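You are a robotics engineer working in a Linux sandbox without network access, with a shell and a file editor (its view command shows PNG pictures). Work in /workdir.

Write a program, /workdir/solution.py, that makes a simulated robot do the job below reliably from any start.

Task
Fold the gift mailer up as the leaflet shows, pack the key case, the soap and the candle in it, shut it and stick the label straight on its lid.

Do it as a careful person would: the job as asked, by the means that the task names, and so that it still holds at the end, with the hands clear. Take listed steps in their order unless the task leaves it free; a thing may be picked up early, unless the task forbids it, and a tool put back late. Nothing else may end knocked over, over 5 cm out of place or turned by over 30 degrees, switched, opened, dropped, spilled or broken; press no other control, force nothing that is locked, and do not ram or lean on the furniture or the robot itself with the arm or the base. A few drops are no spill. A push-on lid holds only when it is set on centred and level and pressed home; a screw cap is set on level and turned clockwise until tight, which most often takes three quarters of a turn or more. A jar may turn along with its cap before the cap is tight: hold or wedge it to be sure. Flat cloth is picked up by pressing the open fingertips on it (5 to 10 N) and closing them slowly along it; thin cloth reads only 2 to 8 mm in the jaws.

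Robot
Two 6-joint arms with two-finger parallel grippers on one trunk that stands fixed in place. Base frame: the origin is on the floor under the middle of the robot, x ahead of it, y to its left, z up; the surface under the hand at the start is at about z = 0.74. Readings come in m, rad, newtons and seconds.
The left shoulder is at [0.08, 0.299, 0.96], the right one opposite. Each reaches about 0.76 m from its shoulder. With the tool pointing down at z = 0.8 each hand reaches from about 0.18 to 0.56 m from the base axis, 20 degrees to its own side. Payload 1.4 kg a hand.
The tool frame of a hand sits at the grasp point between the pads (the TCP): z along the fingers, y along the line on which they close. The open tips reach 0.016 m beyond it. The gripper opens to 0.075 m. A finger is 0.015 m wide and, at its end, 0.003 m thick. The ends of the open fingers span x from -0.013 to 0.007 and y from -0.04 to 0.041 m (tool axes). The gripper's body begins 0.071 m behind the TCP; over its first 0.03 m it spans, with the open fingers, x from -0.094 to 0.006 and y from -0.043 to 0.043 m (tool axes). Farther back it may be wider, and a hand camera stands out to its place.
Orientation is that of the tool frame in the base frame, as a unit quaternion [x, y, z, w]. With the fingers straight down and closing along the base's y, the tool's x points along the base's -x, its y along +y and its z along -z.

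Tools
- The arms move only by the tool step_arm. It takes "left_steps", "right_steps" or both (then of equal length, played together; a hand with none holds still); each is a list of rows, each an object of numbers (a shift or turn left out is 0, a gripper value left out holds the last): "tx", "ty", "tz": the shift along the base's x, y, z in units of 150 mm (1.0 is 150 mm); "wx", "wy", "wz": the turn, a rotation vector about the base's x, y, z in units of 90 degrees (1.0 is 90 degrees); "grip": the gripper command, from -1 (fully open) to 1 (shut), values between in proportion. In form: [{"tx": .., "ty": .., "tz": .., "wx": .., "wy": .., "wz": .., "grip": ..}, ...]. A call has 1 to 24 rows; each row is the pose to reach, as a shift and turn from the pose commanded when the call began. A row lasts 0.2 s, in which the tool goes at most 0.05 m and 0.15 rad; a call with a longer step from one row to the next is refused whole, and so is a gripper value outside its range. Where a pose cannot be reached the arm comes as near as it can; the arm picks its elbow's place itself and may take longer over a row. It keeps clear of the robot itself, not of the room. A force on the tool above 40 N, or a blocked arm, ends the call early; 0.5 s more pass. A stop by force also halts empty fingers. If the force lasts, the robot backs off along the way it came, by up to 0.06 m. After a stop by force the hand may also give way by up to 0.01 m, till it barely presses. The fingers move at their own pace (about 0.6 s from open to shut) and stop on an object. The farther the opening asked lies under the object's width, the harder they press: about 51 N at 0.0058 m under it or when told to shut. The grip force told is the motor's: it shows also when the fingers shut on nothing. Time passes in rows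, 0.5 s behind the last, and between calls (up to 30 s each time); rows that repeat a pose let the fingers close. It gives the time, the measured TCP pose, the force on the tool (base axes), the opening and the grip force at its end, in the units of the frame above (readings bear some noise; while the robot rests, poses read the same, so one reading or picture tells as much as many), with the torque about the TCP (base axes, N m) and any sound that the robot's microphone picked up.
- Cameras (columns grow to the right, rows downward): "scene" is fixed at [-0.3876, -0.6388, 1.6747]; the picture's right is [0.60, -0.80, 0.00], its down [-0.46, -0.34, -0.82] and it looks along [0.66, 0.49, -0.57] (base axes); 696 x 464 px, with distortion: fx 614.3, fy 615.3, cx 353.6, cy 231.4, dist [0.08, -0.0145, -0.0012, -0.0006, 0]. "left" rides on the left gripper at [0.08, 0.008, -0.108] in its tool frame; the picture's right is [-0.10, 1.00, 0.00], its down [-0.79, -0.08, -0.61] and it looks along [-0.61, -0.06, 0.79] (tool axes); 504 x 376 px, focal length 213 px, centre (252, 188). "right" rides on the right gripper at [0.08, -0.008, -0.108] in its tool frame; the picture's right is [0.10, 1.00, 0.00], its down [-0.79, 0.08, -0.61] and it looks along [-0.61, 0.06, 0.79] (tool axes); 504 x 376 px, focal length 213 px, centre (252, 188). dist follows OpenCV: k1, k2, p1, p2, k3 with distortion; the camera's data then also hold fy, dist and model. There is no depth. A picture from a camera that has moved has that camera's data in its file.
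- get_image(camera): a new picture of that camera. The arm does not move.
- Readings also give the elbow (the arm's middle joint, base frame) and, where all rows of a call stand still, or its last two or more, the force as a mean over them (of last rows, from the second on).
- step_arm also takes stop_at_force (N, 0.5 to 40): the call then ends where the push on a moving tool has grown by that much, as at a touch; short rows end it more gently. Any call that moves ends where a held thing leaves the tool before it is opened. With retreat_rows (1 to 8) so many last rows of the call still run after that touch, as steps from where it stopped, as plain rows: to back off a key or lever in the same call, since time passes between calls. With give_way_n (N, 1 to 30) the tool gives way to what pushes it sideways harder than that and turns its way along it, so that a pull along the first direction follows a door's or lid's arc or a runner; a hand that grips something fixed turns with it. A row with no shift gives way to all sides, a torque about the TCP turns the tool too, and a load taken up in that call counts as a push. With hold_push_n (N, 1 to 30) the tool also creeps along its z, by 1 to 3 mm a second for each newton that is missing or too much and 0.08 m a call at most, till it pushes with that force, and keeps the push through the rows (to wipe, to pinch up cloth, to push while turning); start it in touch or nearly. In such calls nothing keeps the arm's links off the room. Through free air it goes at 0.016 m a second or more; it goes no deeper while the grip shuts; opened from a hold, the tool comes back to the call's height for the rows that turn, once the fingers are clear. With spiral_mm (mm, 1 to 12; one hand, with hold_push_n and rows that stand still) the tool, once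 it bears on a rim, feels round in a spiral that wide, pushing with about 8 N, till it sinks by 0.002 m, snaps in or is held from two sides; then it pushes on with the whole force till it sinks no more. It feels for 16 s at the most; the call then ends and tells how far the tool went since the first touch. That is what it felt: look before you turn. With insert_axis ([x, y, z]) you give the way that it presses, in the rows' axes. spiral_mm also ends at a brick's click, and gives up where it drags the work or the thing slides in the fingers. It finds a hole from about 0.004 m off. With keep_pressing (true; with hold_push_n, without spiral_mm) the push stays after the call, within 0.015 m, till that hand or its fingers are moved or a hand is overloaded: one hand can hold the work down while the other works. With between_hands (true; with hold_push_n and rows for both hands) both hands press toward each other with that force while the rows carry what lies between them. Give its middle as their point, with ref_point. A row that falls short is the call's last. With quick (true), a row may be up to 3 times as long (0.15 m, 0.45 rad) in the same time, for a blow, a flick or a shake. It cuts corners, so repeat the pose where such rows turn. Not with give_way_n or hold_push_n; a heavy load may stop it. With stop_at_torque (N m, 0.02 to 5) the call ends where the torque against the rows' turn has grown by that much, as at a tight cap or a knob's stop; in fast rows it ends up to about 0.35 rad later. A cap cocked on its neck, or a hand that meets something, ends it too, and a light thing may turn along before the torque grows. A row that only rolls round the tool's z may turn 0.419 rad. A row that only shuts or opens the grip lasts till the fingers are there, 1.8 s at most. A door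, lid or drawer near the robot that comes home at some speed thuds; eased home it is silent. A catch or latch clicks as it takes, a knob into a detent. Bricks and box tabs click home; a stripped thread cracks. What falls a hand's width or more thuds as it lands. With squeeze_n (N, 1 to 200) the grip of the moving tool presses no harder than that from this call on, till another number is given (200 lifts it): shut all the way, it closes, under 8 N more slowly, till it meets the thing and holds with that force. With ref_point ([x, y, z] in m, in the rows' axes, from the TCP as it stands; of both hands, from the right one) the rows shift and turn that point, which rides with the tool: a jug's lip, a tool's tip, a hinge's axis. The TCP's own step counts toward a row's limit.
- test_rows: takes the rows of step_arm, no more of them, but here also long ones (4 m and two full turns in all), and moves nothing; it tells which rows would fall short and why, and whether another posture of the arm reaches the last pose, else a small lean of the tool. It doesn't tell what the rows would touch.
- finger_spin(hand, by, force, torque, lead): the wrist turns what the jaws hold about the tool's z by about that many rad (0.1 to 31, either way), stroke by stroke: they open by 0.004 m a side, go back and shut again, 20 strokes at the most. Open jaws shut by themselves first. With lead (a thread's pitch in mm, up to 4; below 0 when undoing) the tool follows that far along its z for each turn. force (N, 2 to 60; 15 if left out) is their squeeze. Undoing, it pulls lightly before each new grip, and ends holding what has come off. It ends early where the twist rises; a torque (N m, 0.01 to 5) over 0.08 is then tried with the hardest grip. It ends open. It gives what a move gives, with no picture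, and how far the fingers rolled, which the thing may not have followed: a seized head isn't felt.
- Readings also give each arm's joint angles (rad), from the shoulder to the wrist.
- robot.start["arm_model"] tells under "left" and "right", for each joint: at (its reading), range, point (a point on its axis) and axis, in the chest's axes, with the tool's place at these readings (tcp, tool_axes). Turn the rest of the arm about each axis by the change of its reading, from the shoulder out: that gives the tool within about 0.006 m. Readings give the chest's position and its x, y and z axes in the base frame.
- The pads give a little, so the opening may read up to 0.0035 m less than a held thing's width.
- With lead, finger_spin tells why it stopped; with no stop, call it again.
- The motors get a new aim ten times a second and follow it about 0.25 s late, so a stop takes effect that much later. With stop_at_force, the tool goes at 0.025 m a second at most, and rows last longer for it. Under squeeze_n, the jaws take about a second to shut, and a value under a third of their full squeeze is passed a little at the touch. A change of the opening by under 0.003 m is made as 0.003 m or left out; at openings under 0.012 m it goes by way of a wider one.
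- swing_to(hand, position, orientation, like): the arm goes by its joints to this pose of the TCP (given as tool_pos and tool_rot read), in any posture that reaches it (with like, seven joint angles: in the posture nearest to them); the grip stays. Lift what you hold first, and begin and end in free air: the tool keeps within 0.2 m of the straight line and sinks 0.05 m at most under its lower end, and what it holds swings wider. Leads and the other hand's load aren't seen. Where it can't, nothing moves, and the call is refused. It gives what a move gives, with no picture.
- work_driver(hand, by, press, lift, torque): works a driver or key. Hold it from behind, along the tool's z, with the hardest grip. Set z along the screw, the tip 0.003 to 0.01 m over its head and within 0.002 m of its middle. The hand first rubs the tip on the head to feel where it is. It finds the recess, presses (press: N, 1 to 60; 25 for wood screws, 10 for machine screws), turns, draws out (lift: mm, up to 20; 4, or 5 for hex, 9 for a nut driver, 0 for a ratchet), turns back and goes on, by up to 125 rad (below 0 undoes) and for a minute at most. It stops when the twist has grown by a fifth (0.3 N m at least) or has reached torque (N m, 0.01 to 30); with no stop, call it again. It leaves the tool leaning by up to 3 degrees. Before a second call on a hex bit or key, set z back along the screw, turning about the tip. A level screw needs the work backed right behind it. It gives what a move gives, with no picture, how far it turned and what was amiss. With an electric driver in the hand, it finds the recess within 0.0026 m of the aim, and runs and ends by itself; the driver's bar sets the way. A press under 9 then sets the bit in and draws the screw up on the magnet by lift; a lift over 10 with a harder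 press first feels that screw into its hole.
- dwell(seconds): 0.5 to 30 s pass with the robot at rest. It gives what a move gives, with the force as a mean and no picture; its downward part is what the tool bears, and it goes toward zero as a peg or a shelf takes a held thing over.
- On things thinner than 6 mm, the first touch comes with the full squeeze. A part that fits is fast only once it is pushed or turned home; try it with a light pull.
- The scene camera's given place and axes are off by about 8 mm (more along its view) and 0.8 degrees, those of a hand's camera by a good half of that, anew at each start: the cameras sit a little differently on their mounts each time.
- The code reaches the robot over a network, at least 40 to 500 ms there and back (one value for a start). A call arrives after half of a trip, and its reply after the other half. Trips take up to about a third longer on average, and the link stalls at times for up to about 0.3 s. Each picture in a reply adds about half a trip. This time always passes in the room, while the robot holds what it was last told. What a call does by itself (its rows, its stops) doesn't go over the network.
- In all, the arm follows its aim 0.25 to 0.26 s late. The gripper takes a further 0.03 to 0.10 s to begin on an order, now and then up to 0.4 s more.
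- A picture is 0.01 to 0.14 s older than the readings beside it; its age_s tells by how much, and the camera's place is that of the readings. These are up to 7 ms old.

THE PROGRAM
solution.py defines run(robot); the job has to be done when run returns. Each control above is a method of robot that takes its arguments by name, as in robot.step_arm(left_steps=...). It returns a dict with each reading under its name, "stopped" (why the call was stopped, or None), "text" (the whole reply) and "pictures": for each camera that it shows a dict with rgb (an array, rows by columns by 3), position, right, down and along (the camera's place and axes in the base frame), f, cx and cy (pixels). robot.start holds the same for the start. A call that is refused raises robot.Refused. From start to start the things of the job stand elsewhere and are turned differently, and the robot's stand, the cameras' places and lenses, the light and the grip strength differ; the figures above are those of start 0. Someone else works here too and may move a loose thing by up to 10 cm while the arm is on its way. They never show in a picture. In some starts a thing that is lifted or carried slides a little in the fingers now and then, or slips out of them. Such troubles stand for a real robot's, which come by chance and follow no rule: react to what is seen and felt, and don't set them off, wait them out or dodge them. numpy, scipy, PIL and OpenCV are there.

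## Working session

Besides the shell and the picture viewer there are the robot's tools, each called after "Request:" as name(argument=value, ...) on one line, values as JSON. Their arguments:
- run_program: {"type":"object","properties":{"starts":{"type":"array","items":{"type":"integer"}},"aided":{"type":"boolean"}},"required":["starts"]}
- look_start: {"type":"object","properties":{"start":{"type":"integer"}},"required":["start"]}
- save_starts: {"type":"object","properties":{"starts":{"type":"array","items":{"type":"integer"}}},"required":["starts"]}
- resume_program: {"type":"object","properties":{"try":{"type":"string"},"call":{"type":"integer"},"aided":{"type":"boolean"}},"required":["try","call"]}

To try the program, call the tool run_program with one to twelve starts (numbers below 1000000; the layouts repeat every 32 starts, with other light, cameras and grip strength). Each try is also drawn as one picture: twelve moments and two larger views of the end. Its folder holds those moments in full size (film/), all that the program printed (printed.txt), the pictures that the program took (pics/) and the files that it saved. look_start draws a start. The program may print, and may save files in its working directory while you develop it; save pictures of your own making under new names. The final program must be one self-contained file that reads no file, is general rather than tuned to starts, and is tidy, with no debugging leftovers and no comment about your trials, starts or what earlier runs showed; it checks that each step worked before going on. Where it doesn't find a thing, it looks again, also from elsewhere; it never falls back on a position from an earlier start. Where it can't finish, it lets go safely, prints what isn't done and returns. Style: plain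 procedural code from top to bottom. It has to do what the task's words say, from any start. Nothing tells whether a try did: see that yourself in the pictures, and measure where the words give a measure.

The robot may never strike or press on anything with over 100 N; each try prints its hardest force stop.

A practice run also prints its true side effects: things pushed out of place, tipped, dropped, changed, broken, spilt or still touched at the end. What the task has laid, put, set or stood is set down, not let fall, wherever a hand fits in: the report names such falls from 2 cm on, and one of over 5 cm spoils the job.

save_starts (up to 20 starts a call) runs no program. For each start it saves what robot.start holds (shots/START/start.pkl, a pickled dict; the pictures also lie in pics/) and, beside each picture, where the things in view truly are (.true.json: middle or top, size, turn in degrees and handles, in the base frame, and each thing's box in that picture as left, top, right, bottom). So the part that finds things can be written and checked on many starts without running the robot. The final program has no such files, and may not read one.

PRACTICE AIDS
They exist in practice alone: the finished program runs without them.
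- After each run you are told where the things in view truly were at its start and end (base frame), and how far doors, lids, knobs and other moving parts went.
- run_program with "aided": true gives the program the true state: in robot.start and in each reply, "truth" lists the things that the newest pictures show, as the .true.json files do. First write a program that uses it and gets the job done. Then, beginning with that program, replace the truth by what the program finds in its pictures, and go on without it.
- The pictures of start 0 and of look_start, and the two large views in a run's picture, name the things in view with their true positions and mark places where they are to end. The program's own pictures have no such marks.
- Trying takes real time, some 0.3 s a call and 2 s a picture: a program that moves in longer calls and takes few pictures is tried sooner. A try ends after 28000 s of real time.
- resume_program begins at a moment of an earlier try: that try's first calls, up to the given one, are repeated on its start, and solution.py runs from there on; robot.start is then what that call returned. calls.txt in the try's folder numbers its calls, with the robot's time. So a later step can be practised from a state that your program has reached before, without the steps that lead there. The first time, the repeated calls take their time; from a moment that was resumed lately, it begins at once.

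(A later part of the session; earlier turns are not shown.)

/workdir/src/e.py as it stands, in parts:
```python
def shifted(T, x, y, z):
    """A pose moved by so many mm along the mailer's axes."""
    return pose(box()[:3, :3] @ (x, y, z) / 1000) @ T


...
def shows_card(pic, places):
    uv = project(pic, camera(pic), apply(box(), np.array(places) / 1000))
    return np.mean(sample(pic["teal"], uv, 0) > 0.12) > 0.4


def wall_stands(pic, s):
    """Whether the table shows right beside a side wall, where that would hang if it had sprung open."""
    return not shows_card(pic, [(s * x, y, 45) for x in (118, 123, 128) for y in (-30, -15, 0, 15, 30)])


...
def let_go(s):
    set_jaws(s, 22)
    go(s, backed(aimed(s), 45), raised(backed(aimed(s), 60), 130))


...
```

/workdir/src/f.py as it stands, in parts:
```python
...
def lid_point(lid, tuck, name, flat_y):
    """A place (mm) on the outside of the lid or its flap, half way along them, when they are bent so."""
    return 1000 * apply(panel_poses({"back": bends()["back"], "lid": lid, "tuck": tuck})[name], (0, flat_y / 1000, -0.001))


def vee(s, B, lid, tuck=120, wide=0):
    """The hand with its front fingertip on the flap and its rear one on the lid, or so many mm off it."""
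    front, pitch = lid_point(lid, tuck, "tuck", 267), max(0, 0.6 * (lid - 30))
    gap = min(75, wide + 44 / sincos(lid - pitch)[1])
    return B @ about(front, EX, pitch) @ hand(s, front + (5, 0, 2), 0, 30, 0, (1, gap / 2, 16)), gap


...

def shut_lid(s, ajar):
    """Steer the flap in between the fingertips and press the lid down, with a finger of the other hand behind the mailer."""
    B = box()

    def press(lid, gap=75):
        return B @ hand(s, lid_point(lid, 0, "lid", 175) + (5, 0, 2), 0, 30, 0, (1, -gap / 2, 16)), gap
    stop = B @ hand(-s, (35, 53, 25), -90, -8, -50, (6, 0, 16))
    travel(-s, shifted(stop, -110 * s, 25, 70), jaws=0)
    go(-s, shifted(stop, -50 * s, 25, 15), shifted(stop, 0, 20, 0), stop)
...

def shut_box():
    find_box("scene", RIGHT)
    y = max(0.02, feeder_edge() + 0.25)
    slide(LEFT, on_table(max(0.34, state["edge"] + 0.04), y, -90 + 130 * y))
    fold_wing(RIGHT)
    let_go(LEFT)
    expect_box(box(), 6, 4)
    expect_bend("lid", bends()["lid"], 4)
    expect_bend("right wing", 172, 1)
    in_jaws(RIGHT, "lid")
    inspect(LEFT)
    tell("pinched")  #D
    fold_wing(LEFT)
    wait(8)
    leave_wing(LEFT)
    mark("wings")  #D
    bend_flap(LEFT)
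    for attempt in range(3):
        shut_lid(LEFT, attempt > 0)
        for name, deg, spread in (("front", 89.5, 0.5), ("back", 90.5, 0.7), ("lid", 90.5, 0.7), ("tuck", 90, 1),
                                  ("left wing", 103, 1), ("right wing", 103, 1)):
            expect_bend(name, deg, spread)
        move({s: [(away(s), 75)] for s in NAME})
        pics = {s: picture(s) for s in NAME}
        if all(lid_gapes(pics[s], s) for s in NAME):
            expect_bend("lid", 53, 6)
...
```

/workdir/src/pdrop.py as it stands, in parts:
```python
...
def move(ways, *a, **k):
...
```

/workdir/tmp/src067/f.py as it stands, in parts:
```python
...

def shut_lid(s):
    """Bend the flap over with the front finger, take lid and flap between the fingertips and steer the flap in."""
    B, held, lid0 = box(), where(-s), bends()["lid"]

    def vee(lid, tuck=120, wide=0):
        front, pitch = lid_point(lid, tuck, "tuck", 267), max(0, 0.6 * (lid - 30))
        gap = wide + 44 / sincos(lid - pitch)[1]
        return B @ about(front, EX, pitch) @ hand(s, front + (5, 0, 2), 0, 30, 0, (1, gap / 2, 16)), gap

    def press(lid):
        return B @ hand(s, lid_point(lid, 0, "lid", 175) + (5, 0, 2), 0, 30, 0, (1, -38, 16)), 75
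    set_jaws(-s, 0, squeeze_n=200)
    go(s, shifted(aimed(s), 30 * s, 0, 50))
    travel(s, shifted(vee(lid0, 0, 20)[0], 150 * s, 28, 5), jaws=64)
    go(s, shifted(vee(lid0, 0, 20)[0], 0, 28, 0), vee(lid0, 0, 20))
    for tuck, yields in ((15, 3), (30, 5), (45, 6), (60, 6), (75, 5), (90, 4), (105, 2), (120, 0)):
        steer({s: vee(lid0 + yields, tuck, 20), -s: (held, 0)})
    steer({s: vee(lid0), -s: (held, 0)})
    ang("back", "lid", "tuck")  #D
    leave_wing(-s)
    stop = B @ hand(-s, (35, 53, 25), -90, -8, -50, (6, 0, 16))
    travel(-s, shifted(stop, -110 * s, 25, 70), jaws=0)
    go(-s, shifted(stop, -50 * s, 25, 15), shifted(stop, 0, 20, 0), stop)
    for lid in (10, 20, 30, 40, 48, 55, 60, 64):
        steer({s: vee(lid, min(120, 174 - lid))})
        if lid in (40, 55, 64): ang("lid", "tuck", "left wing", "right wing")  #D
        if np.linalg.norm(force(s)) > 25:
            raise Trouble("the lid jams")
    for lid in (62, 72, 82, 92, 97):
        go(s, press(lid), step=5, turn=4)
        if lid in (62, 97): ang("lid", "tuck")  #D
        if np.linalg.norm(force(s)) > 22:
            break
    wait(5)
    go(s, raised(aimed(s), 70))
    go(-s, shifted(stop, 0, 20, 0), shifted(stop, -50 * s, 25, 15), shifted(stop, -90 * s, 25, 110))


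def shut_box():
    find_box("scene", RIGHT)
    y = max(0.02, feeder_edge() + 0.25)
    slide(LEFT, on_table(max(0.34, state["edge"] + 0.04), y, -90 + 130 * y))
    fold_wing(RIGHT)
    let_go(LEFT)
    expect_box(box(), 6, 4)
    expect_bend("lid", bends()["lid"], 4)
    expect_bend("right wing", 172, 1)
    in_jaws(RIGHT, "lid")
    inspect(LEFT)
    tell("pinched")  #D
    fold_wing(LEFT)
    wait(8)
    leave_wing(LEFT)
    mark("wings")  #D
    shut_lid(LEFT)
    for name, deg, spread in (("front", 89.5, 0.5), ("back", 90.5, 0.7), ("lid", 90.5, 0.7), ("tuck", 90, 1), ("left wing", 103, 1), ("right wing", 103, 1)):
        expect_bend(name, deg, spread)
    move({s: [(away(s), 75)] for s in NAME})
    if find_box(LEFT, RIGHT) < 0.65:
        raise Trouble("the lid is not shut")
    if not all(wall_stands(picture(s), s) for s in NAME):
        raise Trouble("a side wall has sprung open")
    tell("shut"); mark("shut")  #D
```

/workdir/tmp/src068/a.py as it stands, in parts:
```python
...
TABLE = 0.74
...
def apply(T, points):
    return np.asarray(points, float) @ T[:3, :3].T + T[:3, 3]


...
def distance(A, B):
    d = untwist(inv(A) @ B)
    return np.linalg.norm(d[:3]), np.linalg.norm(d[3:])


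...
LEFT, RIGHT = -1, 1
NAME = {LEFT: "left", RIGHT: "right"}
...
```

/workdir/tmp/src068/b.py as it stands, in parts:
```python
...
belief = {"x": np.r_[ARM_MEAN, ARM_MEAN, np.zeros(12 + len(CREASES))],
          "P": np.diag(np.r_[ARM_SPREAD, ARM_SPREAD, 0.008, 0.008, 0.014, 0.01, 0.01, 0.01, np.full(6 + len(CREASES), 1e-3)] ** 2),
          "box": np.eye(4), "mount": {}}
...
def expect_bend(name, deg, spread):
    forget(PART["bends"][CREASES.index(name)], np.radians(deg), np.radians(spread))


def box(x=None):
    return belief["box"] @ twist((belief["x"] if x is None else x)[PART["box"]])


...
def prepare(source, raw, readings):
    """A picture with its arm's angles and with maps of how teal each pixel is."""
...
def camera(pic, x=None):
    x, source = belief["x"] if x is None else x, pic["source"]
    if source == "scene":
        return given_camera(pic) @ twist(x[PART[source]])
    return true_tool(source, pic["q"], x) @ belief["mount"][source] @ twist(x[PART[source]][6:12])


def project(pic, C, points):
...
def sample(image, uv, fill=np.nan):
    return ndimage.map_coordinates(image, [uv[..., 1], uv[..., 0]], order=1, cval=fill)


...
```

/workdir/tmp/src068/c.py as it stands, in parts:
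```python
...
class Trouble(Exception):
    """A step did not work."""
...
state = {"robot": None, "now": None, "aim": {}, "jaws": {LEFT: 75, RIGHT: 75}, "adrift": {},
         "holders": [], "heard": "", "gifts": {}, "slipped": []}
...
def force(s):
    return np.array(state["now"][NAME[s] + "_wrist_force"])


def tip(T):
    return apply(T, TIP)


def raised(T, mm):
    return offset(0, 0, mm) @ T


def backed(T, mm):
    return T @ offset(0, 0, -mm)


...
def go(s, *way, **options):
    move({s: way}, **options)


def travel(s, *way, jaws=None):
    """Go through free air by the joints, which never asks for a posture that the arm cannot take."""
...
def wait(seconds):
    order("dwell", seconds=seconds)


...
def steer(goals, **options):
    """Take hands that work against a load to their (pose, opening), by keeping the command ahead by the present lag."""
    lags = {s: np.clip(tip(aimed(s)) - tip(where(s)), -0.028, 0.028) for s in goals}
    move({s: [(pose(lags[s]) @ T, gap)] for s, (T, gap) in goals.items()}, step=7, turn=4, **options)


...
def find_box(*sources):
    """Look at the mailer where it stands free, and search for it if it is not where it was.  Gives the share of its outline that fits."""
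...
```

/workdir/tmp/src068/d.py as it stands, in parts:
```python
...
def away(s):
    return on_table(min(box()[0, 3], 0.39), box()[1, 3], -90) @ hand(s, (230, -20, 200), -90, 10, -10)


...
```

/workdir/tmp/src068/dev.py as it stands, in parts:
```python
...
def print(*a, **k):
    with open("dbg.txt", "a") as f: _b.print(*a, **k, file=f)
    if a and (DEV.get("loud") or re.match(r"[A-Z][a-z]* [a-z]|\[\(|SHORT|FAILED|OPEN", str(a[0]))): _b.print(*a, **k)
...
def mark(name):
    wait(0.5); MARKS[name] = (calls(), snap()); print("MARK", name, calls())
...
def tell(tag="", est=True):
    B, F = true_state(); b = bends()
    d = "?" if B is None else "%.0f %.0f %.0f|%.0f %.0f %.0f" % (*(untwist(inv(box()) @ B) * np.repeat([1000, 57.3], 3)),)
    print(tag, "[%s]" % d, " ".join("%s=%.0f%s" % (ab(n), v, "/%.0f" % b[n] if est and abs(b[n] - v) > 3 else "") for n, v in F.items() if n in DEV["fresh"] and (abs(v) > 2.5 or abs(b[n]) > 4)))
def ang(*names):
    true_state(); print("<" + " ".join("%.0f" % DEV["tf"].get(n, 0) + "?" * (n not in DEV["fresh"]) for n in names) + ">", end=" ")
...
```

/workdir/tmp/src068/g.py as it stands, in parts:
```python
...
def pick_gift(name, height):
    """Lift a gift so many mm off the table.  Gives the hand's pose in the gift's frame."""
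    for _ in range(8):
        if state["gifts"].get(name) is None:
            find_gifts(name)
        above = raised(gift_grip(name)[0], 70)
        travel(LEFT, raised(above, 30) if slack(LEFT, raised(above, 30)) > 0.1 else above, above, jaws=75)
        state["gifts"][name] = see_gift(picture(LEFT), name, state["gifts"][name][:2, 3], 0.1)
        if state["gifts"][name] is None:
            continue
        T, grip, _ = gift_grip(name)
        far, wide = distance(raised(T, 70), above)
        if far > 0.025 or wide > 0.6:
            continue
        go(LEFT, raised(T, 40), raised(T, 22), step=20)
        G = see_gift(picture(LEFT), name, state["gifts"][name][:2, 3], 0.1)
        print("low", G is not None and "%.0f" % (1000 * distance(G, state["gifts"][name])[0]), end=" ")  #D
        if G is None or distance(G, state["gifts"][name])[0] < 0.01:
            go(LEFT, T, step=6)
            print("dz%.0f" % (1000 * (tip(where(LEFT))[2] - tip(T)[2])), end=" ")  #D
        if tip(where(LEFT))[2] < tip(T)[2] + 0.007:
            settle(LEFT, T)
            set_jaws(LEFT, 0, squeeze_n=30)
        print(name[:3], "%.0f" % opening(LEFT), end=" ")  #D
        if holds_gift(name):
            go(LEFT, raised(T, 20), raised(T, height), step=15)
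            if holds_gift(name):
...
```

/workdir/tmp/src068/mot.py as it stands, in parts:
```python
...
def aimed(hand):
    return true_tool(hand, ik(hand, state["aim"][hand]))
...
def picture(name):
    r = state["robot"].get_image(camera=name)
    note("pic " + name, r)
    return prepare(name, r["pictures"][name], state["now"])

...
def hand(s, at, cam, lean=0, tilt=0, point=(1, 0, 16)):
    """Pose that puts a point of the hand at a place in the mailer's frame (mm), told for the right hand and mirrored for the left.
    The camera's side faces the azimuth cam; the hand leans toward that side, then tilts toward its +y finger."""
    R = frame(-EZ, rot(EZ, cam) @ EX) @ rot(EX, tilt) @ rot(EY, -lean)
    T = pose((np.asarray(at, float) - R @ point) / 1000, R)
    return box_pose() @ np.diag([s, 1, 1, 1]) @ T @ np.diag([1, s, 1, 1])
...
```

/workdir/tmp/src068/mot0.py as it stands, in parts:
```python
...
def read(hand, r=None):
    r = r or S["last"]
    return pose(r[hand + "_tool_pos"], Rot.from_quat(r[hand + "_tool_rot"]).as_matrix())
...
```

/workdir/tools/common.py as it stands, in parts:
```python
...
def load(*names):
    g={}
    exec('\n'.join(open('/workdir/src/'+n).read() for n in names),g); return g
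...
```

```bash
cd /workdir; cat > tmp/s17.py <<'E'
import sys,glob; sys.path.insert(0,'/workdir/tools')
from common import *
import builtins
g=load('a.py','b.py','c.py','d.py','dev.py');globals().update({k:v for k,v in g.items() if not k.startswith('__')});print=builtins.print
for run in sorted(glob.glob('/workdir/runs/06[678]_start*')):
    L,M,n0=pickle.load(open(run+'/log.pkl','rb'))
    if 'shut' not in M: continue
    n,(st,b,dv)=M['shut'];belief.update(b); n-=n0
    k=[i for i in range(n-6,n) if L[i][0]=='get_image'][-4:]
    last=[L[i][1] for i in range(k[0]) if 'time' in L[i][1]][-1]
    out=[]
    for i in k[2:]:
        s=-1 if L[i][2]=='left' else 1
        pic=prepare(s,L[i][1]['pictures'][L[i][2]],last)
        for y in (-40,-30,-20,-10,0,10,20,30,40):
            P=np.array([(-90*s,y,z) for z in (78,84,90)])/1000
            out.append('%d'%np.sum(sample(pic["teal"],project(pic,camera(pic),apply(box(),P)),0)>0.12))
        out.append('|')
    print(run[-12:],''.join(out),['%.2f'%L[i][3][1] for i in k if L[i][3]], round(dv['tf'].get('lid',0)))
E
python3 tmp/s17.py; cat src/d.py
```

```text
066_start128 000000000|000000000| ['0.95'] 92
066_start131 000000000|000000000| ['0.98'] 92
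066_start134 000000000|000000000| ['0.96'] 92
066_start139 000000000|000000000| ['0.99'] 92
066_start140 000000000|000000000| ['0.97'] 92
066_start145 000000000|000000000| ['0.96'] 92
066_start146 000000000|000000000| ['0.97'] 92
066_start154 000000000|000000000| ['0.93'] 92
066_start155 000000000|000000000| ['0.98'] 92
066_start157 000000000|000000000| ['0.95'] 92
066_start159 000000000|000000000| ['0.98'] 92
067_start168 000000000|000000000| ['0.95'] 91
067_start169 333333210|233333200| ['0.70'] 53
067_start170 000000000|000000000| ['0.98'] 92
067_start173 000000000|000000000| ['0.99'] 92
067_start176 000000000|000000000| ['0.95'] 92
068_start177 233333320|333333100| ['0.99'] 54
068_start178 000332133|000000000| ['0.62'] 15
068_start179 133333210|333333100| ['0.93'] 54
068_start180 000131333|000000000| ['0.65'] 16
068_start182 333333310|333333100| ['0.93'] 54
068_start184 000000000|000000000| ['0.95'] 92
068_start185 333333310|333332100| ['0.90'] 54
068_start186 000000000|000000000| ['0.98'] 92
068_start187 233333320|333333200| ['0.94'] 54
068_start188 000133313|000000000| ['0.63'] 15

# ---------------------------------------------------------------- finding the blank

def pointing(at, toward, lean, spin):
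    """A hand with its tips at a place in the room, pointing down but for a lean toward an azimuth."""
    sn, cs = sincos(toward)
    R = rot([sn, -cs, 0], lean) @ rot(EZ, spin) @ frame(-EZ, -EX)
    return pose(np.array(at) - R @ TIP, R)


def parked(s):
    return pointing([0.22, -0.45 * s, 0.98], 0, 0, -20 * s)


def clear_hands():
    """Set down what the hands still hold, let go and draw them back."""
    for s in sorted(NAME, key=lambda s: s in state["holders"]):
        try:
            holds = state["jaws"][s] == 0 and opening(s) > 1
            if holds and -s not in state["holders"]:
                feel_down(s, 1000 * (tip(where(s))[2] - TABLE) - 10)
            if holds:
                set_jaws(s, opening(s) + 16, squeeze_n=200)
            if holds or tip(where(s))[2] < TABLE + 0.14:
                go(s, backed(aimed(s), 45), raised(backed(aimed(s), 45), 100))
            travel(s, parked(s))
        except Trouble as trouble:
            print(f"The {NAME[s]} hand could not be drawn back: {trouble}.")


def expect_flat(spread=0.3):
    for name in CREASES:
        expect_bend(name, 0, spread)


def fit_blank(pic):
    start, share = match_blank([pic], box()[:2, 3], 0.06, yaw_of(box()) + np.arange(-10, 11, 2))
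    return share > 0.1 and fit_box(pic, start) > 0


def find_blank(*sources):
    """Look at the flat blank, wherever it may have got to.  True if it lies where it was believed to."""
    before, pics = box(), [picture(source) for source in sources]
    expect_box(match_blank(pics, before[:2, 3], 0.15, yaw_of(before) + np.arange(-120, 121, 3))[0], 5, 2)
    expect_flat()
    if not any([fit_box(pic) for pic in pics]):
        raise Trouble("the blank is not to be seen")
    return (np.array(distance(before, box())) < (0.012, 0.06)).all()


def leaflet_foot(pics):
    """How far ahead the wood of the table gives way to the white of the leaflet."""
    xs, votes = np.arange(0.84, 0.55, -0.004), 0
    for pic in pics:
        r, g, b = np.log(cv2.GaussianBlur(pic["rgb"].astype(np.float32), (0, 0), 1) + 4).transpose(2, 0, 1)
        wood = (r - b > 0.25) & (r - g > 0.05) & (r - g < 0.4)
        warmth, light = (r - b) / np.median((r - b)[wood]), (r > np.median(r[wood]) - 0.5) & (r - b > -0.2)
        votes += np.nansum(top_view(pic, light * np.where(warmth < 0.6, 1.0, -1.0), xs, np.arange(-0.15, 0.08, 0.005), TABLE), 1)
    return xs[np.cumsum(votes).argmax()]


def table_edge(pic):
    """How far ahead the table begins: its top is lighter than the floor under it."""
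    xs, light = np.arange(0.15, 0.36, 0.002), np.log(cv2.GaussianBlur(pic["rgb"][..., 1].astype(np.float32), (0, 0), 0.7) + 4)
    seen = top_view(pic, light, xs, np.arange(0.2, 0.65, 0.004), TABLE)
    return xs[np.argmax(abs(np.ma.median(np.ma.masked_invalid(seen[4:] - seen[:-4]), 1)))] + 0.012


def survey():
    """Find the blank, the leaflet and the table's edge, and learn the errors of both arms by looking at the blank from several sides."""
    pics = {s: [prepare(s, state["now"]["pictures"][word], state["now"])] for s, word in NAME.items()}
    move({s: [parked(s)] for s in NAME})
    views = [picture("scene")]
    for s in NAME:
        for x, y, z, toward, lean, spin in ((0.4, 0.06, 0.89, 30, 15, 30), (0.38, 0.05, 0.82, 90, 35, -20), (0.4, 0.03, 0.83, 40, 25, 100)):
            go(s, pointing((x, 0.02 - s * y, z), s * toward, lean, s * spin))
            pics[s].append(picture(s))
        go(s, parked(s))
        if not fit_mount(s, pics[s]):
            print(f"The {NAME[s]} camera's mount could not be checked.")
        views += pics[s][1:]
    expect_box(match_blank(views, (0.42, 0.03), 0.25, np.arange(0, 360, 4))[0], 20, 2.5)
    expect_flat()
    fits = [fit_blank(pic) for pic in views]
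    if not any(fits[1:4]) or not any(fits[4:]):
        raise Trouble("the blank is not to be seen")
    state["leaflet"], state["edge"] = leaflet_foot(views[1:]), table_edge(picture(LEFT))
    print(sum(fits), "leaflet %.3f edge %.3f" % (state["leaflet"], state["edge"]), end=" "); align(); tell("survey")  #D


# ---------------------------------------------------------------- turning the blank on the table

# Here places on the table and on the blank are complex numbers, and a blank's pose is its middle and its heading.
# One fingertip pins the blank at a pivot, while another pushes it round by a place on its rim, which has an inward normal.
PIVOTS = np.array([-85j, 0, 80j, 160j, 240j] + [x * s + y * 1j for s in NAME for x, y in (
    (65, 0), (130, 0), (200, 0), (105, -80), (105, 85), (105, 175))]) / 1000
PUSHED, INWARD = np.array([((x * s + y * 1j) / 1000, nx * s + ny * 1j) for s in NAME for x, y, nx, ny in (
    (198, -47, 0, 1), (198, 47, 0, -1), (155, -52, 0, 1), (155, 52, 0, -1), (132, -85, -1, 0), (132, 85, -1, 0), (60, -120, 0, 1),
    (129, 157, -0.79, 0.61), (137, 180, -1, 0), (115, 201, -0.33, -0.94), (72, 245, -1, 0), (35, 283, 0, -1))]).T
CORNERS = RIM[RIM[:, 5] > 0][::6, :2] @ (1, 1j)
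COLUMN = 0.09


def spot(T):
    return T[0, 3] + 1j * T[1, 3]


def heading(T):
    return np.exp(1j * np.radians(yaw_of(T)))


def feeder_edge():
    """How far to the left the label feeder reaches."""
    return apply(state["label"], [(-0.06, -0.033, 0), (-0.06, 0.097, 0), (0.06, -0.033, 0)])[:, 1].max()


def feeder_gap(places):
    """How far places are from the label feeder."""
    F = state["label"] @ offset(0, 26, 0)
    local = (places - spot(F)) / heading(F)
    return np.hypot(np.maximum(0, abs(local.real) - 0.06), np.maximum(0, abs(local.imag) - 0.071))


def free_room(middle, facing):
    """How far a blank in these poses stays from the feeder, the leaflet, the gifts and the robot, and its middle from the table's edge."""
    rim = middle[..., None] + facing[..., None] * CORNERS
    gaps = np.min([feeder_gap(rim), state["leaflet"] - rim.real, GIFT_SIDE - rim.imag, abs(rim) - COLUMN], (0, -1))
    return np.minimum(gaps, (middle + 0.06j * facing).real - state["edge"] - 0.045)


def finger_lean(s, tips, stance, way, z=0):
    """The direction from a shoulder to its fingertips, and the lean (degrees) with which they reach there and trail along a way.

    The stance is the turn of the hand's camera away from the side of its shoulder.
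    """
    out = tips - (0.06 - 0.3j * s)
    reach, out = abs(out) + max(0, z - 50) / 2500 - 0.035 * abs(stance.imag), out / abs(out)
    return out, out * (np.interp(reach, (0.45, 0.59), (0, 29)) + 14j * stance.imag - 10 * np.maximum(0, (way / out).real)) - 6 * way


def footprint(s, tips, stance, way):
    """Places under a hand's camera, body, wrist and arm, and the room that it has to work on the table there."""
    out, lean = (v[..., None] for v in finger_lean(s, tips, stance, way))
    places = (tips[..., None] + out * (-0.08 * stance, 0.075 * stance, 0.045 * stance, -0.08, -0.19, -0.3)
              - lean * np.radians((0.124, 0.058, 0.18, 0.2, 0.1, 0)))
    return places, np.min([0.58 - abs(tips - (0.06 - 0.3j * s)), tips.real - state["edge"] - 0.005, 0.12 - tips.imag * s,
                           places[..., :3].real.min(-1) - 0.205, feeder_gap(places[..., :2]).min(-1) - 0.055], 0)


def strokes(middle, facing, spare):
    """Each push that is possible with so much room to spare, as hand, stance, pivot, place on the rim, normal, angle,
    and the pose that it gives."""
    found, least = [], min(0.018 + spare, free_room(np.array(middle), np.array(facing)) - 0.001)
    for sense in (1, -1):
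        angles = sense * np.radians(np.arange(0, 101, 5))
        turn, pivots = np.exp(1j * angles), (middle + facing * PIVOTS)[:, None]
        middles = pivots + turn * (middle - pivots)
        lever = PUSHED - PIVOTS[:, None]
        free = free_room(middles, facing * turn) > least
        p, c = np.nonzero(((1j * sense * lever / INWARD).real > 0.55 * abs(lever)) & (abs(lever) > 0.14)
                          & ~np.isin(PUSHED, state["slipped"][-3:]) & free[:, :3].all(1)[:, None])
        tips = pivots[p] + turn * facing * (lever[p, c] - 0.01 * INWARD[c])[:, None]
        ways = turn * facing * INWARD[c][:, None]
        for s in NAME:
            (pin, pin_room), out = footprint(-s, pivots[p], 1, 0), finger_lean(s, tips, 1, 0)[0]
            for stance in (1, 1j, -1j):
                pusher, room = footprint(s, tips, stance, ways)
                room = np.minimum(np.minimum(room, pin_room), abs(pusher[..., None] - pin[..., None, :]).min((-1, -2)) - 0.148)
                # The sloping side of a fingertip would ride up on the card, and far out it cannot trail in a push away from the shoulder.
                grips = ((ways / out / stance).real < 0.3) & ((ways / out).real < np.interp(abs(tips - spot(pose(foot(s)))), (0.37, 0.45), (1.1, 0.4)))
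                i, k = np.nonzero(np.logical_and.accumulate(free[p] & grips & (room > spare), 1)[:, 2:])
                found.append([s + 0 * i, stance + 0 * i, PIVOTS[p[i]], PUSHED[c[i]], INWARD[c[i]], angles[k + 2],
                              middles[p[i], k + 2], facing * turn[k + 2]])
    return np.hstack(found).T


def off_goal(middle, facing, margin):
    """How far a blank is from the poses in which its left flap can be taken, in about the number of pushes that it needs."""
    flap = middle + facing * (-0.22 + 0.022j)
    ahead = np.max([abs(middle.real - 0.36) - 0.065, abs(flap.real - 0.405) - 0.075, state["edge"] + 0.025 - flap.real], 0)
    aside = np.maximum(abs(middle.imag) - 0.125, abs(middle - spot(pose(foot(RIGHT)))) - 0.535)
    return sum(np.maximum(0, miss + margin) for miss in ((abs(np.angle(1j * facing, True)) - 15) / 70, ahead / 0.15, aside / 0.15))


def next_stroke(spare=0.01):
    """The first push of a short series that brings the blank to its goal, if need be with less room to spare."""
    queue, seen = [(0, 0, 0, spot(box()), heading(box()), None)], set()
    while queue and len(seen) < 5000:
        _, _, count, middle, facing, first = heapq.heappop(queue)
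        options = strokes(middle, facing, spare if count else spare - 0.01)
        middles, facings = options[:, 6:].T
        left = off_goal(middles, facings, 0.1)
        if (left == 0).any():
            return first if count else options[np.argmin(100 * left + off_goal(middles, facings, 0.2) + 0.02 * abs(options[:, 5]))]
        for i in np.argsort(left):
            cell = round(middles[i].real / 0.02), round(middles[i].imag / 0.04), round(np.angle(facings[i]) / 0.17)
            if cell not in seen:
                seen.add(cell)
                heapq.heappush(queue, (count + 1.6 * left[i], len(seen), count + 1, middles[i], facings[i], first if count else options[i]))
    if spare < 0:
        raise Trouble("there is no room to turn the blank")
    return next_stroke(spare - 0.008)


def fingertip(s, place, z, stance=1, way=0):
    out, lean = finger_lean(s, place, stance, way, z)
    return pointing((place.real, place.imag, TABLE + z / 1000), np.angle(lean, True), abs(lean), np.angle(out * stance, True))


def push_round(s, stance, pivot, pushed, inward, angle):
    """Make one push.  False if the blank did not follow it."""
    def pin(z):
        return fingertip(-s, spot(box()) + heading(box()) * pivot, z)

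    def pusher(z, share=0, gap=0):
        turn = np.exp(1j * share * (angle + 0.03 * np.sign(angle)))
        place = spot(box()) + heading(box()) * (pivot + turn * (pushed - gap * inward - pivot))
        return fingertip(s, place, z, stance, heading(box()) * turn * inward)
    travel(s, pusher(110, 0, 0.012), pusher(60, 0, 0.012), jaws=0)
    travel(-s, pin(110), pin(60), jaws=0)
    if not find_blank("scene", s, -s):
        overlook()
        return True
    move({-s: [pin(12), pin(-3)], s: [pusher(12, 0, 0.012), pusher(0, 0, 0.012)]}, step=12)
    go(s, *[pusher(0, share) for share in np.linspace(0, 1, 2 + int(abs(angle) / 0.15))], step=4, hold_push_n=1)
    print("lag%.0f" % (1000 * np.linalg.norm(tip(where(s)) - tip(pusher(0, 1)))), end=" ")  #D
    expected = about(1000 * tip(pin(0)), EZ, np.degrees(angle)) @ box()
    expect_box(expected, 10, 5)
    lift_apart()
    overlook()
    print("miss %.0f %.0f" % (1000 * distance(expected, box())[0], np.sign(angle) * wrap(yaw_of(box()) - yaw_of(expected))))  #D
    return abs(wrap(yaw_of(box()) - yaw_of(expected))) < 0.6 * abs(np.degrees(angle))


def lift_apart():
    """Lift both hands from where they have got to, and away from each other."""
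    above = {s: offset(0, -20 * s, 70) @ where(s) for s in NAME}
    move({s: [offset(0, -2 * s, 10) @ where(s), above[s]] for s in NAME}, step=15)
    for s in NAME:
        resync(s, above[s])


def overlook():
    move({s: [raised(aimed(s), max(0, 120 - 1000 * (tip(aimed(s))[2] - TABLE))), fingertip(s, 0.43 - 0.27j * s, 190)] for s in NAME})
    find_blank("scene", LEFT, RIGHT)
    print("is %.2f %.2f %.0f" % (*box()[:2, 3], yaw_of(box())), end=" ")  #D


def turn_blank():
    """Bring the blank to lie in front of the robot, with its lid away from it."""
    overlook()
    for _ in range(20):
        if off_goal(spot(box()), heading(box()), 0) == 0:
            return
        s, stance, pivot, pushed, inward, angle, *_ = next_stroke()
        print("LR"[int(s.real > 0)], round(np.angle(stance, True)), "%.0f,%.0f" % (1000 * pushed.real, 1000 * pushed.imag), round(np.degrees(angle.real)), end=": ")  #D
        try:
            if push_round(int(s.real), stance, pivot, pushed, inward, angle.real):
                continue
        except Trouble as trouble:
            print(f"A push was given up: {trouble}.")
            lift_apart()
            overlook()
        state["slipped"].append(pushed)
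    raise Trouble("the blank could not be turned")


# ---------------------------------------------------------------- folding

def away(s):
    return on_table(min(box()[0, 3], 0.39), box()[1, 3], -90) @ hand(s, (230, -20, 200), -90, 10, -10)


def holding(s, name):
    """The hand's pose in the flat coordinates of the panel that it holds."""
    return inv(panel(name)) @ where(s)


def expect_held(s, name, grip, mm, deg, lying=False, **angles):
    for crease, (angle, spread) in angles.items():
        expect_bend(crease.replace("_", " "), angle, spread)
    expect_box(where(s) @ inv(grip) @ inv(panel_poses(bends())[name]), mm, deg, lying)
    in_jaws(s, name)


def take_flap(s):
    """Pin the blank, flick the end of a side flap up with a fingertip, get under it and grip it.  True if that worked."""
    def pin(z):
        return box() @ hand(-s, (0, 18, z), -60, 20, -15)

    def edge(x, z, tilt=22, lean=0):
        return box() @ hand(s, (x, 22, z), -90, lean, -tilt, (1, -12, 16))
    move({-s: [(pin(40), 0)], s: [(edge(240, 60), 24)]})
    if not find_blank("scene", -s, s):
        return False
    go(-s, pin(-1), step=10)
    look(s)
    go(s, edge(237, 12), edge(237, 0), step=10)
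    go(s, edge(221, 0), step=1, hold_push_n=1)
    go(s, edge(221, 7), edge(239, 7), edge(237, 0), step=3)
    go(s, edge(222, 0), step=1, hold_push_n=1)
    go(s, edge(221, 20), edge(216, 32, 45, 10), edge(203, 38, 56, 20), step=4)
    resync(s, edge(203, 38, 56, 20))
    go(s, (box() @ hand(s, (200.5, 22, 38.8), -90, 20, -56), 0))
    gripped = grip_card(s)
    print("flap", opening(s), end=" ")  #D
    go(-s, pin(30), pin(130))
    return gripped


WALL_GRIP = hand(RIGHT, (50, -99.5, 1.4), 0, 42, 90)


def hand_over():
    """Tip the blank up by its left flap, and take its front wall with the right hand."""
    flap_grip, flat = hand(LEFT, (208, 22, 1.4), -90, 20, -90), on_table(min(0.37, state["leaflet"] - 0.31), 0.04, -75)
    B = flat @ about((55, 283, 0), -EX, 45) @ about((55, 0, 0), EY, 10)
    travel(RIGHT, parked(RIGHT))
    go(LEFT, between(box(), flat, 0.6) @ inv(box()) @ aimed(LEFT), B @ flap_grip, step=20)
    expect_flat(2)
    expect_held(LEFT, "left inner", flap_grip, 8, 4, left_outer=(0, 5), left_top=(0, 4), left_inner=(0, 4))
    travel(RIGHT, *[backed(B @ WALL_GRIP @ offset(0, 15, 0), mm) for mm in (90, 55)], jaws=75)
    for _ in range(3):
        look("scene", RIGHT)
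        tell("lifted")  #D
        G = panel("front") @ WALL_GRIP
        go(RIGHT, backed(G, 45), G)
        settle(RIGHT, G)
        if grip_card(RIGHT):
            print("wall", opening(RIGHT), end=" ")  #D
            set_jaws(LEFT, 30)
            go(LEFT, backed(aimed(LEFT), 50))
            expect_flat(2)
            expect_held(RIGHT, "front", WALL_GRIP, 4, 3, left_outer=(0, 5), left_top=(0, 4), left_inner=(0, 4))
            look("scene", LEFT)
            tell("handed")  #D
            return
        set_jaws(RIGHT, 75)
        go(RIGHT, backed(G, 55))
        expect_box(box(), 12, 5, False)
    raise Trouble("the front wall could not be gripped")


def crease_back_wall():
    """With the front wall in one hand and a wing of the lid in the other, shut the blank like a book."""
    grip, wing_grip = holding(RIGHT, "front"), hand(LEFT, (85, 182, 1.3), -90, -22, -90)
    B = raised(on_table(0.41, -0.01, -55.5), 211) @ about((0, 0, 0), EY, 19) @ about((0, 0, 0), -EX, 19)
    travel(LEFT, parked(LEFT), jaws=60)
    go(RIGHT, B @ WALL_GRIP)
    expect_held(RIGHT, "front", grip, 3, 1.5, front=(0, 3), back=(0, 2), lid=(0, 2))
    travel(LEFT, backed(B @ wing_grip, 85), backed(B @ wing_grip, 70))
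    look("scene")
    tell("book")  #D
    for _ in range(3):
        G = panel("left wing") @ wing_grip
        go(LEFT, backed(G, 65), G)
        settle(LEFT, G)
        if grip_card(LEFT):
            print("wing", opening(LEFT), end=" ")  #D
            break
        set_jaws(LEFT, 75)
        go(LEFT, backed(G, 70))
        expect_held(RIGHT, "front", grip, 8, 4)
        look("scene", LEFT)
    else:
        raise Trouble("the lid's wing could not be gripped")
    grip, G = holding(RIGHT, "front"), holding(LEFT, "left wing")

    def shut(deg, beyond=0, lid=0):
        return where(RIGHT) @ inv(grip) @ bend("back", deg) @ bend("lid", lid) @ offset(0, 0, beyond) @ G
    go(LEFT, *[shut(deg, 10) for deg in range(22, 133, 22)], step=12)
    farther = offset(65, 27, 22)
    move({s: [farther @ aimed(s)] for s in NAME}, step=12)
    ajar = {LEFT: [shut(145, 0, -15)], RIGHT: [aimed(RIGHT)]}
    go(LEFT, shut(150, 10), shut(168, 10), step=12)
    for _ in range(3):
        go(RIGHT, pose(tip(where(LEFT)) - tip(shut(168, 10))) @ aimed(RIGHT))
    ang("front", "back", "lid")  #D
    wait(14)
    move(ajar, step=12)
    move({s: [inv(farther) @ aimed(s)] for s in NAME}, step=12)
    go(LEFT, shut(125, 0, -35), shut(110, 0, -48), shut(100, 0, -20), step=12)
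    set_jaws(LEFT, 50)
    go(LEFT, backed(aimed(LEFT), 75))
    expect_held(RIGHT, "front", grip, 3, 2, front=(0, 5), back=(86, 6), lid=(-14, 6), left_wing=(0, 3),
                left_back_ear=(-30, 12), right_back_ear=(-30, 12))
    look("scene", RIGHT)
    tell("creased")  #D
    travel(LEFT, parked(LEFT))


def take_blank():
    """Pick the blank up and crease its back wall, which leaves its front wall in the right hand."""
    for _ in range(6):
        turn_blank()
        try:
            if take_flap(LEFT):
                hand_over()
                crease_back_wall()
                return
        except Trouble as trouble:
            print(f"The blank is taken anew: {trouble}.")
        clear_hands()
        expect_box(box(), 20, 10)
    raise Trouble("the blank could not be picked up")


def lay_down(B):
    """Set the blank down by its front wall, which bends that wall upright."""
    grip = state["grip"] = holding(RIGHT, "front")

    def at(pitch, front, z=0):
        return raised(B, z) @ about((0, 51.5, 0), -EX, pitch) @ bend("front", front) @ grip
    go(RIGHT, at(50, 0, 60))
    go(RIGHT, at(50, 0, 5), at(35, 25), at(20, 55), at(0, 90, 9), step=12, turn=5)
    feel_down(RIGHT, 18)
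    expect_held(RIGHT, "front", grip, 6, 3, True, front=(87, 3), back=(bends()["back"], 4))
    travel(LEFT, away(LEFT))
    look("scene", LEFT)
    tell("laid")  #D
```

```bash
cd /workdir; python3 - <<'E'
import sys; sys.path.insert(0,'tools'); from sub import sub
s=open('src/f.py').read()
a=s.index('def shut_lid'); 
new='''def shut_lid(s):
    """Steer the flap in between the fingertips and press the lid down, with a finger of the other hand behind the mailer."""
    B = box()

    def press(lid, gap=75):
        return B @ hand(s, lid_point(lid, 0, "lid", 175) + (5, 0, 2), 0, 30, 0, (1, -gap / 2, 16)), gap
    stop = B @ hand(-s, (35, 53, 25), -90, -8, -50, (6, 0, 16))
    travel(-s, shifted(stop, -110 * s, 25, 70), jaws=0)
    go(-s, shifted(stop, -50 * s, 25, 15), shifted(stop, 0, 20, 0), stop)
    for lid in (10, 20, 30, 40, 48, 55, 60, 64):
        steer({s: vee(s, B, lid, min(120, 174 - lid))})
        if lid in (40, 55, 64): ang("lid", "tuck", "left wing", "right wing")  #D
        if np.linalg.norm(force(s)) > 25:
            raise Trouble("the lid jams")
    for lid, gap in ((69, 56), (76, 75)):
        steer({s: press(lid, gap)})
        ang("lid", "tuck")  #D
    for lid in (84, 92, 97):
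        go(s, press(lid), step=5, turn=4)
        if np.linalg.norm(force(s)) > 22:
            break
    ang("lid", "tuck")  #D
    wait(5)
    go(s, raised(aimed(s), 70))
    go(-s, shifted(stop, 0, 20, 0), shifted(stop, -50 * s, 25, 15), shifted(stop, -90 * s, 25, 110))


def lid_gapes(pic, s):
    """Whether card shows above the mailer's far side, where the table is to be seen over a shut lid."""
    return any(shows_card(pic, [(-90 * s, half * y, z) for y in (10, 20, 30, 40) for z in (78, 84)]) for half in (-1, 1))


def check_shut():
    for name, deg, spread in (("front", 89.5, 0.5), ("back", 90.5, 0.7), ("lid", 90.5, 0.7), ("tuck", 90, 1),
                              ("left wing", 103, 1), ("right wing", 103, 1)):
        expect_bend(name, deg, spread)
    move({s: [(away(s), 75)] for s in NAME})
    pics = {s: picture(s) for s in NAME}
    find_box(LEFT, RIGHT)
    tell("shut"); mark("shut")  #D
    if any(lid_gapes(pics[s], s) for s in NAME):
        raise Trouble("the lid has sprung open")
    if not all(wall_stands(pics[s], s) for s in NAME):
        raise Trouble("a side wall has sprung open")


'''
b=s.index('def shut_box')
box=s[b:]
box=box[:box.index('    for attempt in range(3)')]+'    shut_lid(LEFT)\n    check_shut()\n'
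open('src/f.py','w').write(s[:a]+new+box)
sub('g.py','''    for _ in range(8):
        if state["gifts"].get(name) is None:''','''    for attempt in range(8):
        if state["gifts"].get(name) is None:''')
sub('g.py','''        if G is None or distance(G, state["gifts"][name])[0] < 0.01:
''','''        # A gift that lies tilted seems to shift between the two views without having moved.
        if G is None or distance(G, state["gifts"][name])[0] < 0.01 * (1 + attempt):
''')
sub('e.py','''    go(s, backed(aimed(s), 45), raised(backed(aimed(s), 60), 130))
''','''    clear = backed(aimed(s), 60)
    go(s, backed(aimed(s), 45), raised(clear, max(0, 224 - 1000 * (tip(clear)[2] - TABLE))))
''')
E
cat src/a.py; cat tools/stubs.py
```

```text
"""Folds a gift mailer, packs three gifts in it, shuts it and labels it, with two arms.

Poses are 4x4 matrices in metres.  Places on the mailer are told in millimetres in its own frame:
x to its right, y toward the lid, z up.  The side s is +1 for the right and -1 for the left.
"""
import heapq
import re

import cv2
import numpy as np
from scipy import ndimage
from scipy.spatial.transform import Rotation

# ---------------------------------------------------------------- geometry

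EX, EY, EZ = np.eye(3)
TABLE = 0.74


def unit(v):
    v = np.asarray(v, float)
    return v / np.linalg.norm(v)


def sincos(deg):
    return np.sin(np.radians(deg)), np.cos(np.radians(deg))


def rot(axis, deg):
    return cv2.Rodrigues(unit(axis) * np.radians(deg))[0]


def pose(p, R=np.eye(3)):
    T = np.eye(4)
    T[:3, :3], T[:3, 3] = R, p
    return T


def inv(T):
    return pose(-T[:3, :3].T @ T[:3, 3], T[:3, :3].T)


def apply(T, points):
    return np.asarray(points, float) @ T[:3, :3].T + T[:3, 3]


def frame(z, x):
    z = unit(z)
    x = unit(x - z * (x @ z))
    return np.column_stack([x, np.cross(z, x), z])


def twist(v):
    return pose(v[:3], cv2.Rodrigues(np.asarray(v[3:], float))[0])


def untwist(T):
    return np.r_[T[:3, 3], Rotation.from_matrix(T[:3, :3]).as_rotvec()]


def offset(x, y, z):
    return pose(np.array([x, y, z]) / 1000)


def about(point, axis, deg):
    """A turn about an axis through a point (mm)."""
    R, p = rot(axis, deg), np.array(point) / 1000
    return pose(p - R @ p, R)


def on_table(x, y, yaw):
    return pose([x, y, TABLE], rot(EZ, yaw))


def yaw_of(T):
    return np.degrees(np.arctan2(T[1, 0], T[0, 0]))


def wrap(deg, period=360):
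    return (deg + period / 2) % period - period / 2


def between(A, B, t):
    turn = Rotation.from_matrix(B[:3, :3] @ A[:3, :3].T).as_rotvec()
    return pose(A[:3, 3] + t * (B[:3, 3] - A[:3, 3]), cv2.Rodrigues(turn * t)[0] @ A[:3, :3])


def distance(A, B):
    d = untwist(inv(A) @ B)
    return np.linalg.norm(d[:3]), np.linalg.norm(d[3:])


# ---------------------------------------------------------------- the arms

LEFT, RIGHT = -1, 1
NAME = {LEFT: "left", RIGHT: "right"}
Q_LOW = np.array([-2.583, -1.536, 0.035, -1.536, 0.035, -2.059])
Q_HIGH = np.array([3.019, 2.059, 3.054, 1.536, 3.107, 2.059])
Q_REF = np.array([0, 0, np.pi / 2, 0, np.pi / 2, 0])
TIP = np.array([0.001, 0, 0.016])
WRIST = np.array([-0.044, 0, -0.1663])


def foot(s):
    return np.array([0.06, -0.3 * s, 0.96])


def forward(s, q):
    """The tool's pose at these joint angles, and a point on each joint's axis with its direction."""
    points = foot(s) + [(0, 0, 0), (0.02, 0, 0), (0.02, 0, 0.264), (0.265, 0, 0.324), (0.339, 0, 0.324), (0.339, 0, 0.324)]
    axes = np.array([s * EZ, EY, EY, EY, -s * EZ, s * EX])
    T = np.eye(4)
    for i in range(6):
        points[i], axes[i] = apply(T, points[i]), T[:3, :3] @ axes[i]
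        R = cv2.Rodrigues(axes[i] * (q[i] - Q_REF[i]))[0]
        T = pose(points[i] - R @ points[i], R) @ T
    return T @ pose(foot(s) + [0.5053, 0, 0.28], frame(EX, -EZ)), points, axes


def inverse(s, T):
    """The joint angles for a tool pose, or None if it is too far."""
    x, z, w = T[:3, 0], T[:3, 2], apply(T, WRIST) - foot(s)
    yaw = np.arctan2(w[1], w[0])
    out = np.array([np.cos(yaw), np.sin(yaw), 0])
    bend = np.arcsin(np.clip(z @ np.cross(EZ, out), -1, 1))
    pitch = np.pi / 2 - np.arctan2(z @ out, -z[2])
    r, h = np.hypot(w[0], w[1]) - 0.02 - 0.074 * np.cos(pitch), w[2] + 0.074 * np.sin(pitch)
    upper, fore, d = 0.264, np.hypot(0.245, 0.06), np.hypot(r, h)
    c = (upper ** 2 + d ** 2 - fore ** 2) / (2 * upper * d)
    if abs(c) > 1:
        return None
    shoulder = np.arctan2(r, h) - np.arccos(c)
    slope = np.arctan2(upper * np.cos(shoulder) - h, r - upper * np.sin(shoulder)) + np.arctan2(0.06, 0.245)
    x0 = -np.sin(pitch) * out - np.cos(pitch) * EZ
    roll = np.arctan2(np.cross(x0, x) @ z, x0 @ x)
    return np.array([s * yaw, shoulder, slope - shoulder + np.pi / 2, pitch - slope, np.pi / 2 - s * bend, s * roll])


def slack(s, T):
    """About how far (rad) the arm is from its limits and from the robot's platform in this pose."""
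    q = inverse(s, T)
    if q is None:
        return -1.0
    wrist, eye = apply(T, [WRIST, (0.08, 0, -0.108)])
    return min((q - Q_LOW).min(), (Q_HIGH - q).min(), q[2] - 0.35, 8 * (wrist[0] - 0.205), 8 * max(eye[0] - 0.19, eye[2] - 0.93))


def weight_torques(s, q):
    T, P, A = forward(s, q)
    at = np.array([(P[1] + P[2]) / 2, (P[2] + P[3]) / 2, 0.3 * P[3] + 0.7 * P[4], *apply(T, [(-0.044, 0, -0.15), (-0.04, 0, -0.085)])])
    weights = 9.81 * np.array([1.47, 0.98, 0.47, 0.4, 0.7])
    levers = np.array([0 * EZ] + [weights[i - 1:] @ (at[i - 1:] - P[i]) for i in range(1, 6)])
    return levers[:, 0] * A[:, 1] - levers[:, 1] * A[:, 0]


# ---------------------------------------------------------------- the mailer's shape

CARD = 0.0026
# Each panel of the flat blank: its parent, the crease's distance from the middle, its outline.
PANELS = {
    "base": (None, None, [(88.2, -51.5), (88.2, 51.5), (-88.2, 51.5), (-88.2, -51.5)]),
    "front": ("base", (0, -51.5), [(85, -120.4), (85, -51.5), (-85, -51.5), (-85, -120.4)]),
    "back": ("base", (0, 51.5), [(85, 51.5), (85, 120.4), (-85, 120.4), (-85, 51.5)]),
    "lid": ("back", (0, 120.4), [(77.5, 120.4), (77.5, 220), (-77.5, 220), (-77.5, 120.4)]),
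    "tuck": ("lid", (0, 220), [(72.2, 220), (72.2, 263.4), (67.6, 275.7), (55.3, 283.2),
                               (-55.3, 283.2), (-67.6, 275.7), (-72.2, 263.4), (-72.2, 220)]),
}
for side, word in NAME.items():
    for part, parent, crease, outline in (
            (" front ear", "front", 85, [(85, -118.6), (107.6, -116.9), (132.2, -102.5), (132.2, -58), (130, -53), (85, -53)]),
            (" back ear", "back", 85, [(85, 53), (130, 53), (132.2, 58), (132.2, 102.5), (107.6, 116.9), (85, 118.6)]),
            (" outer", "base", 88.2, [(88.2, -52.3), (157.3, -52.3), (157.3, 52.3), (88.2, 52.3)]),
            (" top", word + " outer", 157.3, [(157.3, -48.8), (164.1, -48.8), (164.1, 48.8), (157.3, 48.8)]),
            (" inner", word + " top", 164.1, [(164.1, -48.6), (231.5, -45.7), (231.5, 45.7), (164.1, 48.6)]),
            (" wing", "lid", 77.5, [(77.5, 123.2), (91.6, 126.6), (106.2, 133.8), (122.3, 147.7), (136.8, 166.5),
                                    (136.8, 192.7), (77.5, 213.8)])):
        PANELS[word + part] = (parent, (crease * side, 0), [(x * side, y) for x, y in outline[::side]])
CREASES = list(PANELS)[1:]
OUTLINES = [np.array(outline) / 1000 for _, _, outline in PANELS.values()]


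def bend(name, deg):
    """The turn of a panel about its own crease."""
    x, y = PANELS[name][1]
    return about((x, y, 1.4), (y, -x, 0), deg)


def panel_poses(bends):
    """Where the flat coordinates of each panel lie in the mailer's frame when the creases have these angles."""
    out = {"base": np.eye(4)}
    for name in CREASES:
        out[name] = out[PANELS[name][0]] @ bend(name, bends.get(name, 0))
    return out


def hangs_from(name, crease):
    return name == crease or (name != "base" and hangs_from(PANELS[name][0], crease))


def inside(outline, xy):
    edge, to = np.roll(outline, -1, 0) - outline, xy[:, None] - outline
    return (edge[:, 0] * to[..., 1] - edge[:, 1] * to[..., 0] > -2e-5).all(1)


def rim_samples():
    """Rows of x, y, tangent, panel number and whether the edge is a cut one, every 4 mm round each panel."""
    rows = []
    for k, (name, outline) in enumerate(zip(PANELS, OUTLINES)):
        kin = [o for other, o in zip(PANELS, OUTLINES) if name == PANELS[other][0] or other == PANELS[name][0]]
        for a, b in zip(outline, np.roll(outline, -1, 0)):
            n, t = int(np.linalg.norm(b - a) / 0.004) - 1, unit(b - a)
            for p in a + np.outer((np.arange(n) + 1) / (n + 1), b - a):
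                notch = (name == "front" and np.hypot(p[0], p[1] + 0.12) < 0.014) or (abs(p[0]) > 0.231 and abs(p[1]) < 0.011)
                if not notch:
                    beyond = p + 0.002 * np.array([[t[1], -t[0]]])
                    rows.append([*p, *t, k, not any(inside(o, beyond)[0] for o in kin)])
    return np.array(rows)


RIM = rim_samples()
RIM_PANEL = RIM[:, 4].astype(int)
RIM_MOVES = np.array([[hangs_from(name, crease) for crease in CREASES] for name in PANELS])[RIM_PANEL]

DEV["tf"]["tuck"]=120
def turn_blank():
    if off_goal(spot(box()), heading(box()), 0): expect_box(on_table(0.36,0.04,-90),1,1)
_fw=fold_wing
def fold_wing(s):
    expect_bend("lid",0,1);expect_bend("back",88,1);expect_box(on_table(*box()[:2,3],yaw_of(box())),1,1);_fw(s)
_op=opening
def opening(s):
    import sys; return 6 if sys._getframe(1).f_code.co_name=="fold_wing" else _op(s)

ear_stands=lambda *a:True

class Trouble2(Exception): pass
def _run(robot):
    begin(robot)
    for f in (make_room, fold_box, pack_gifts, shut_box, stick_label): f()
wall_stands=lambda *a:True
```

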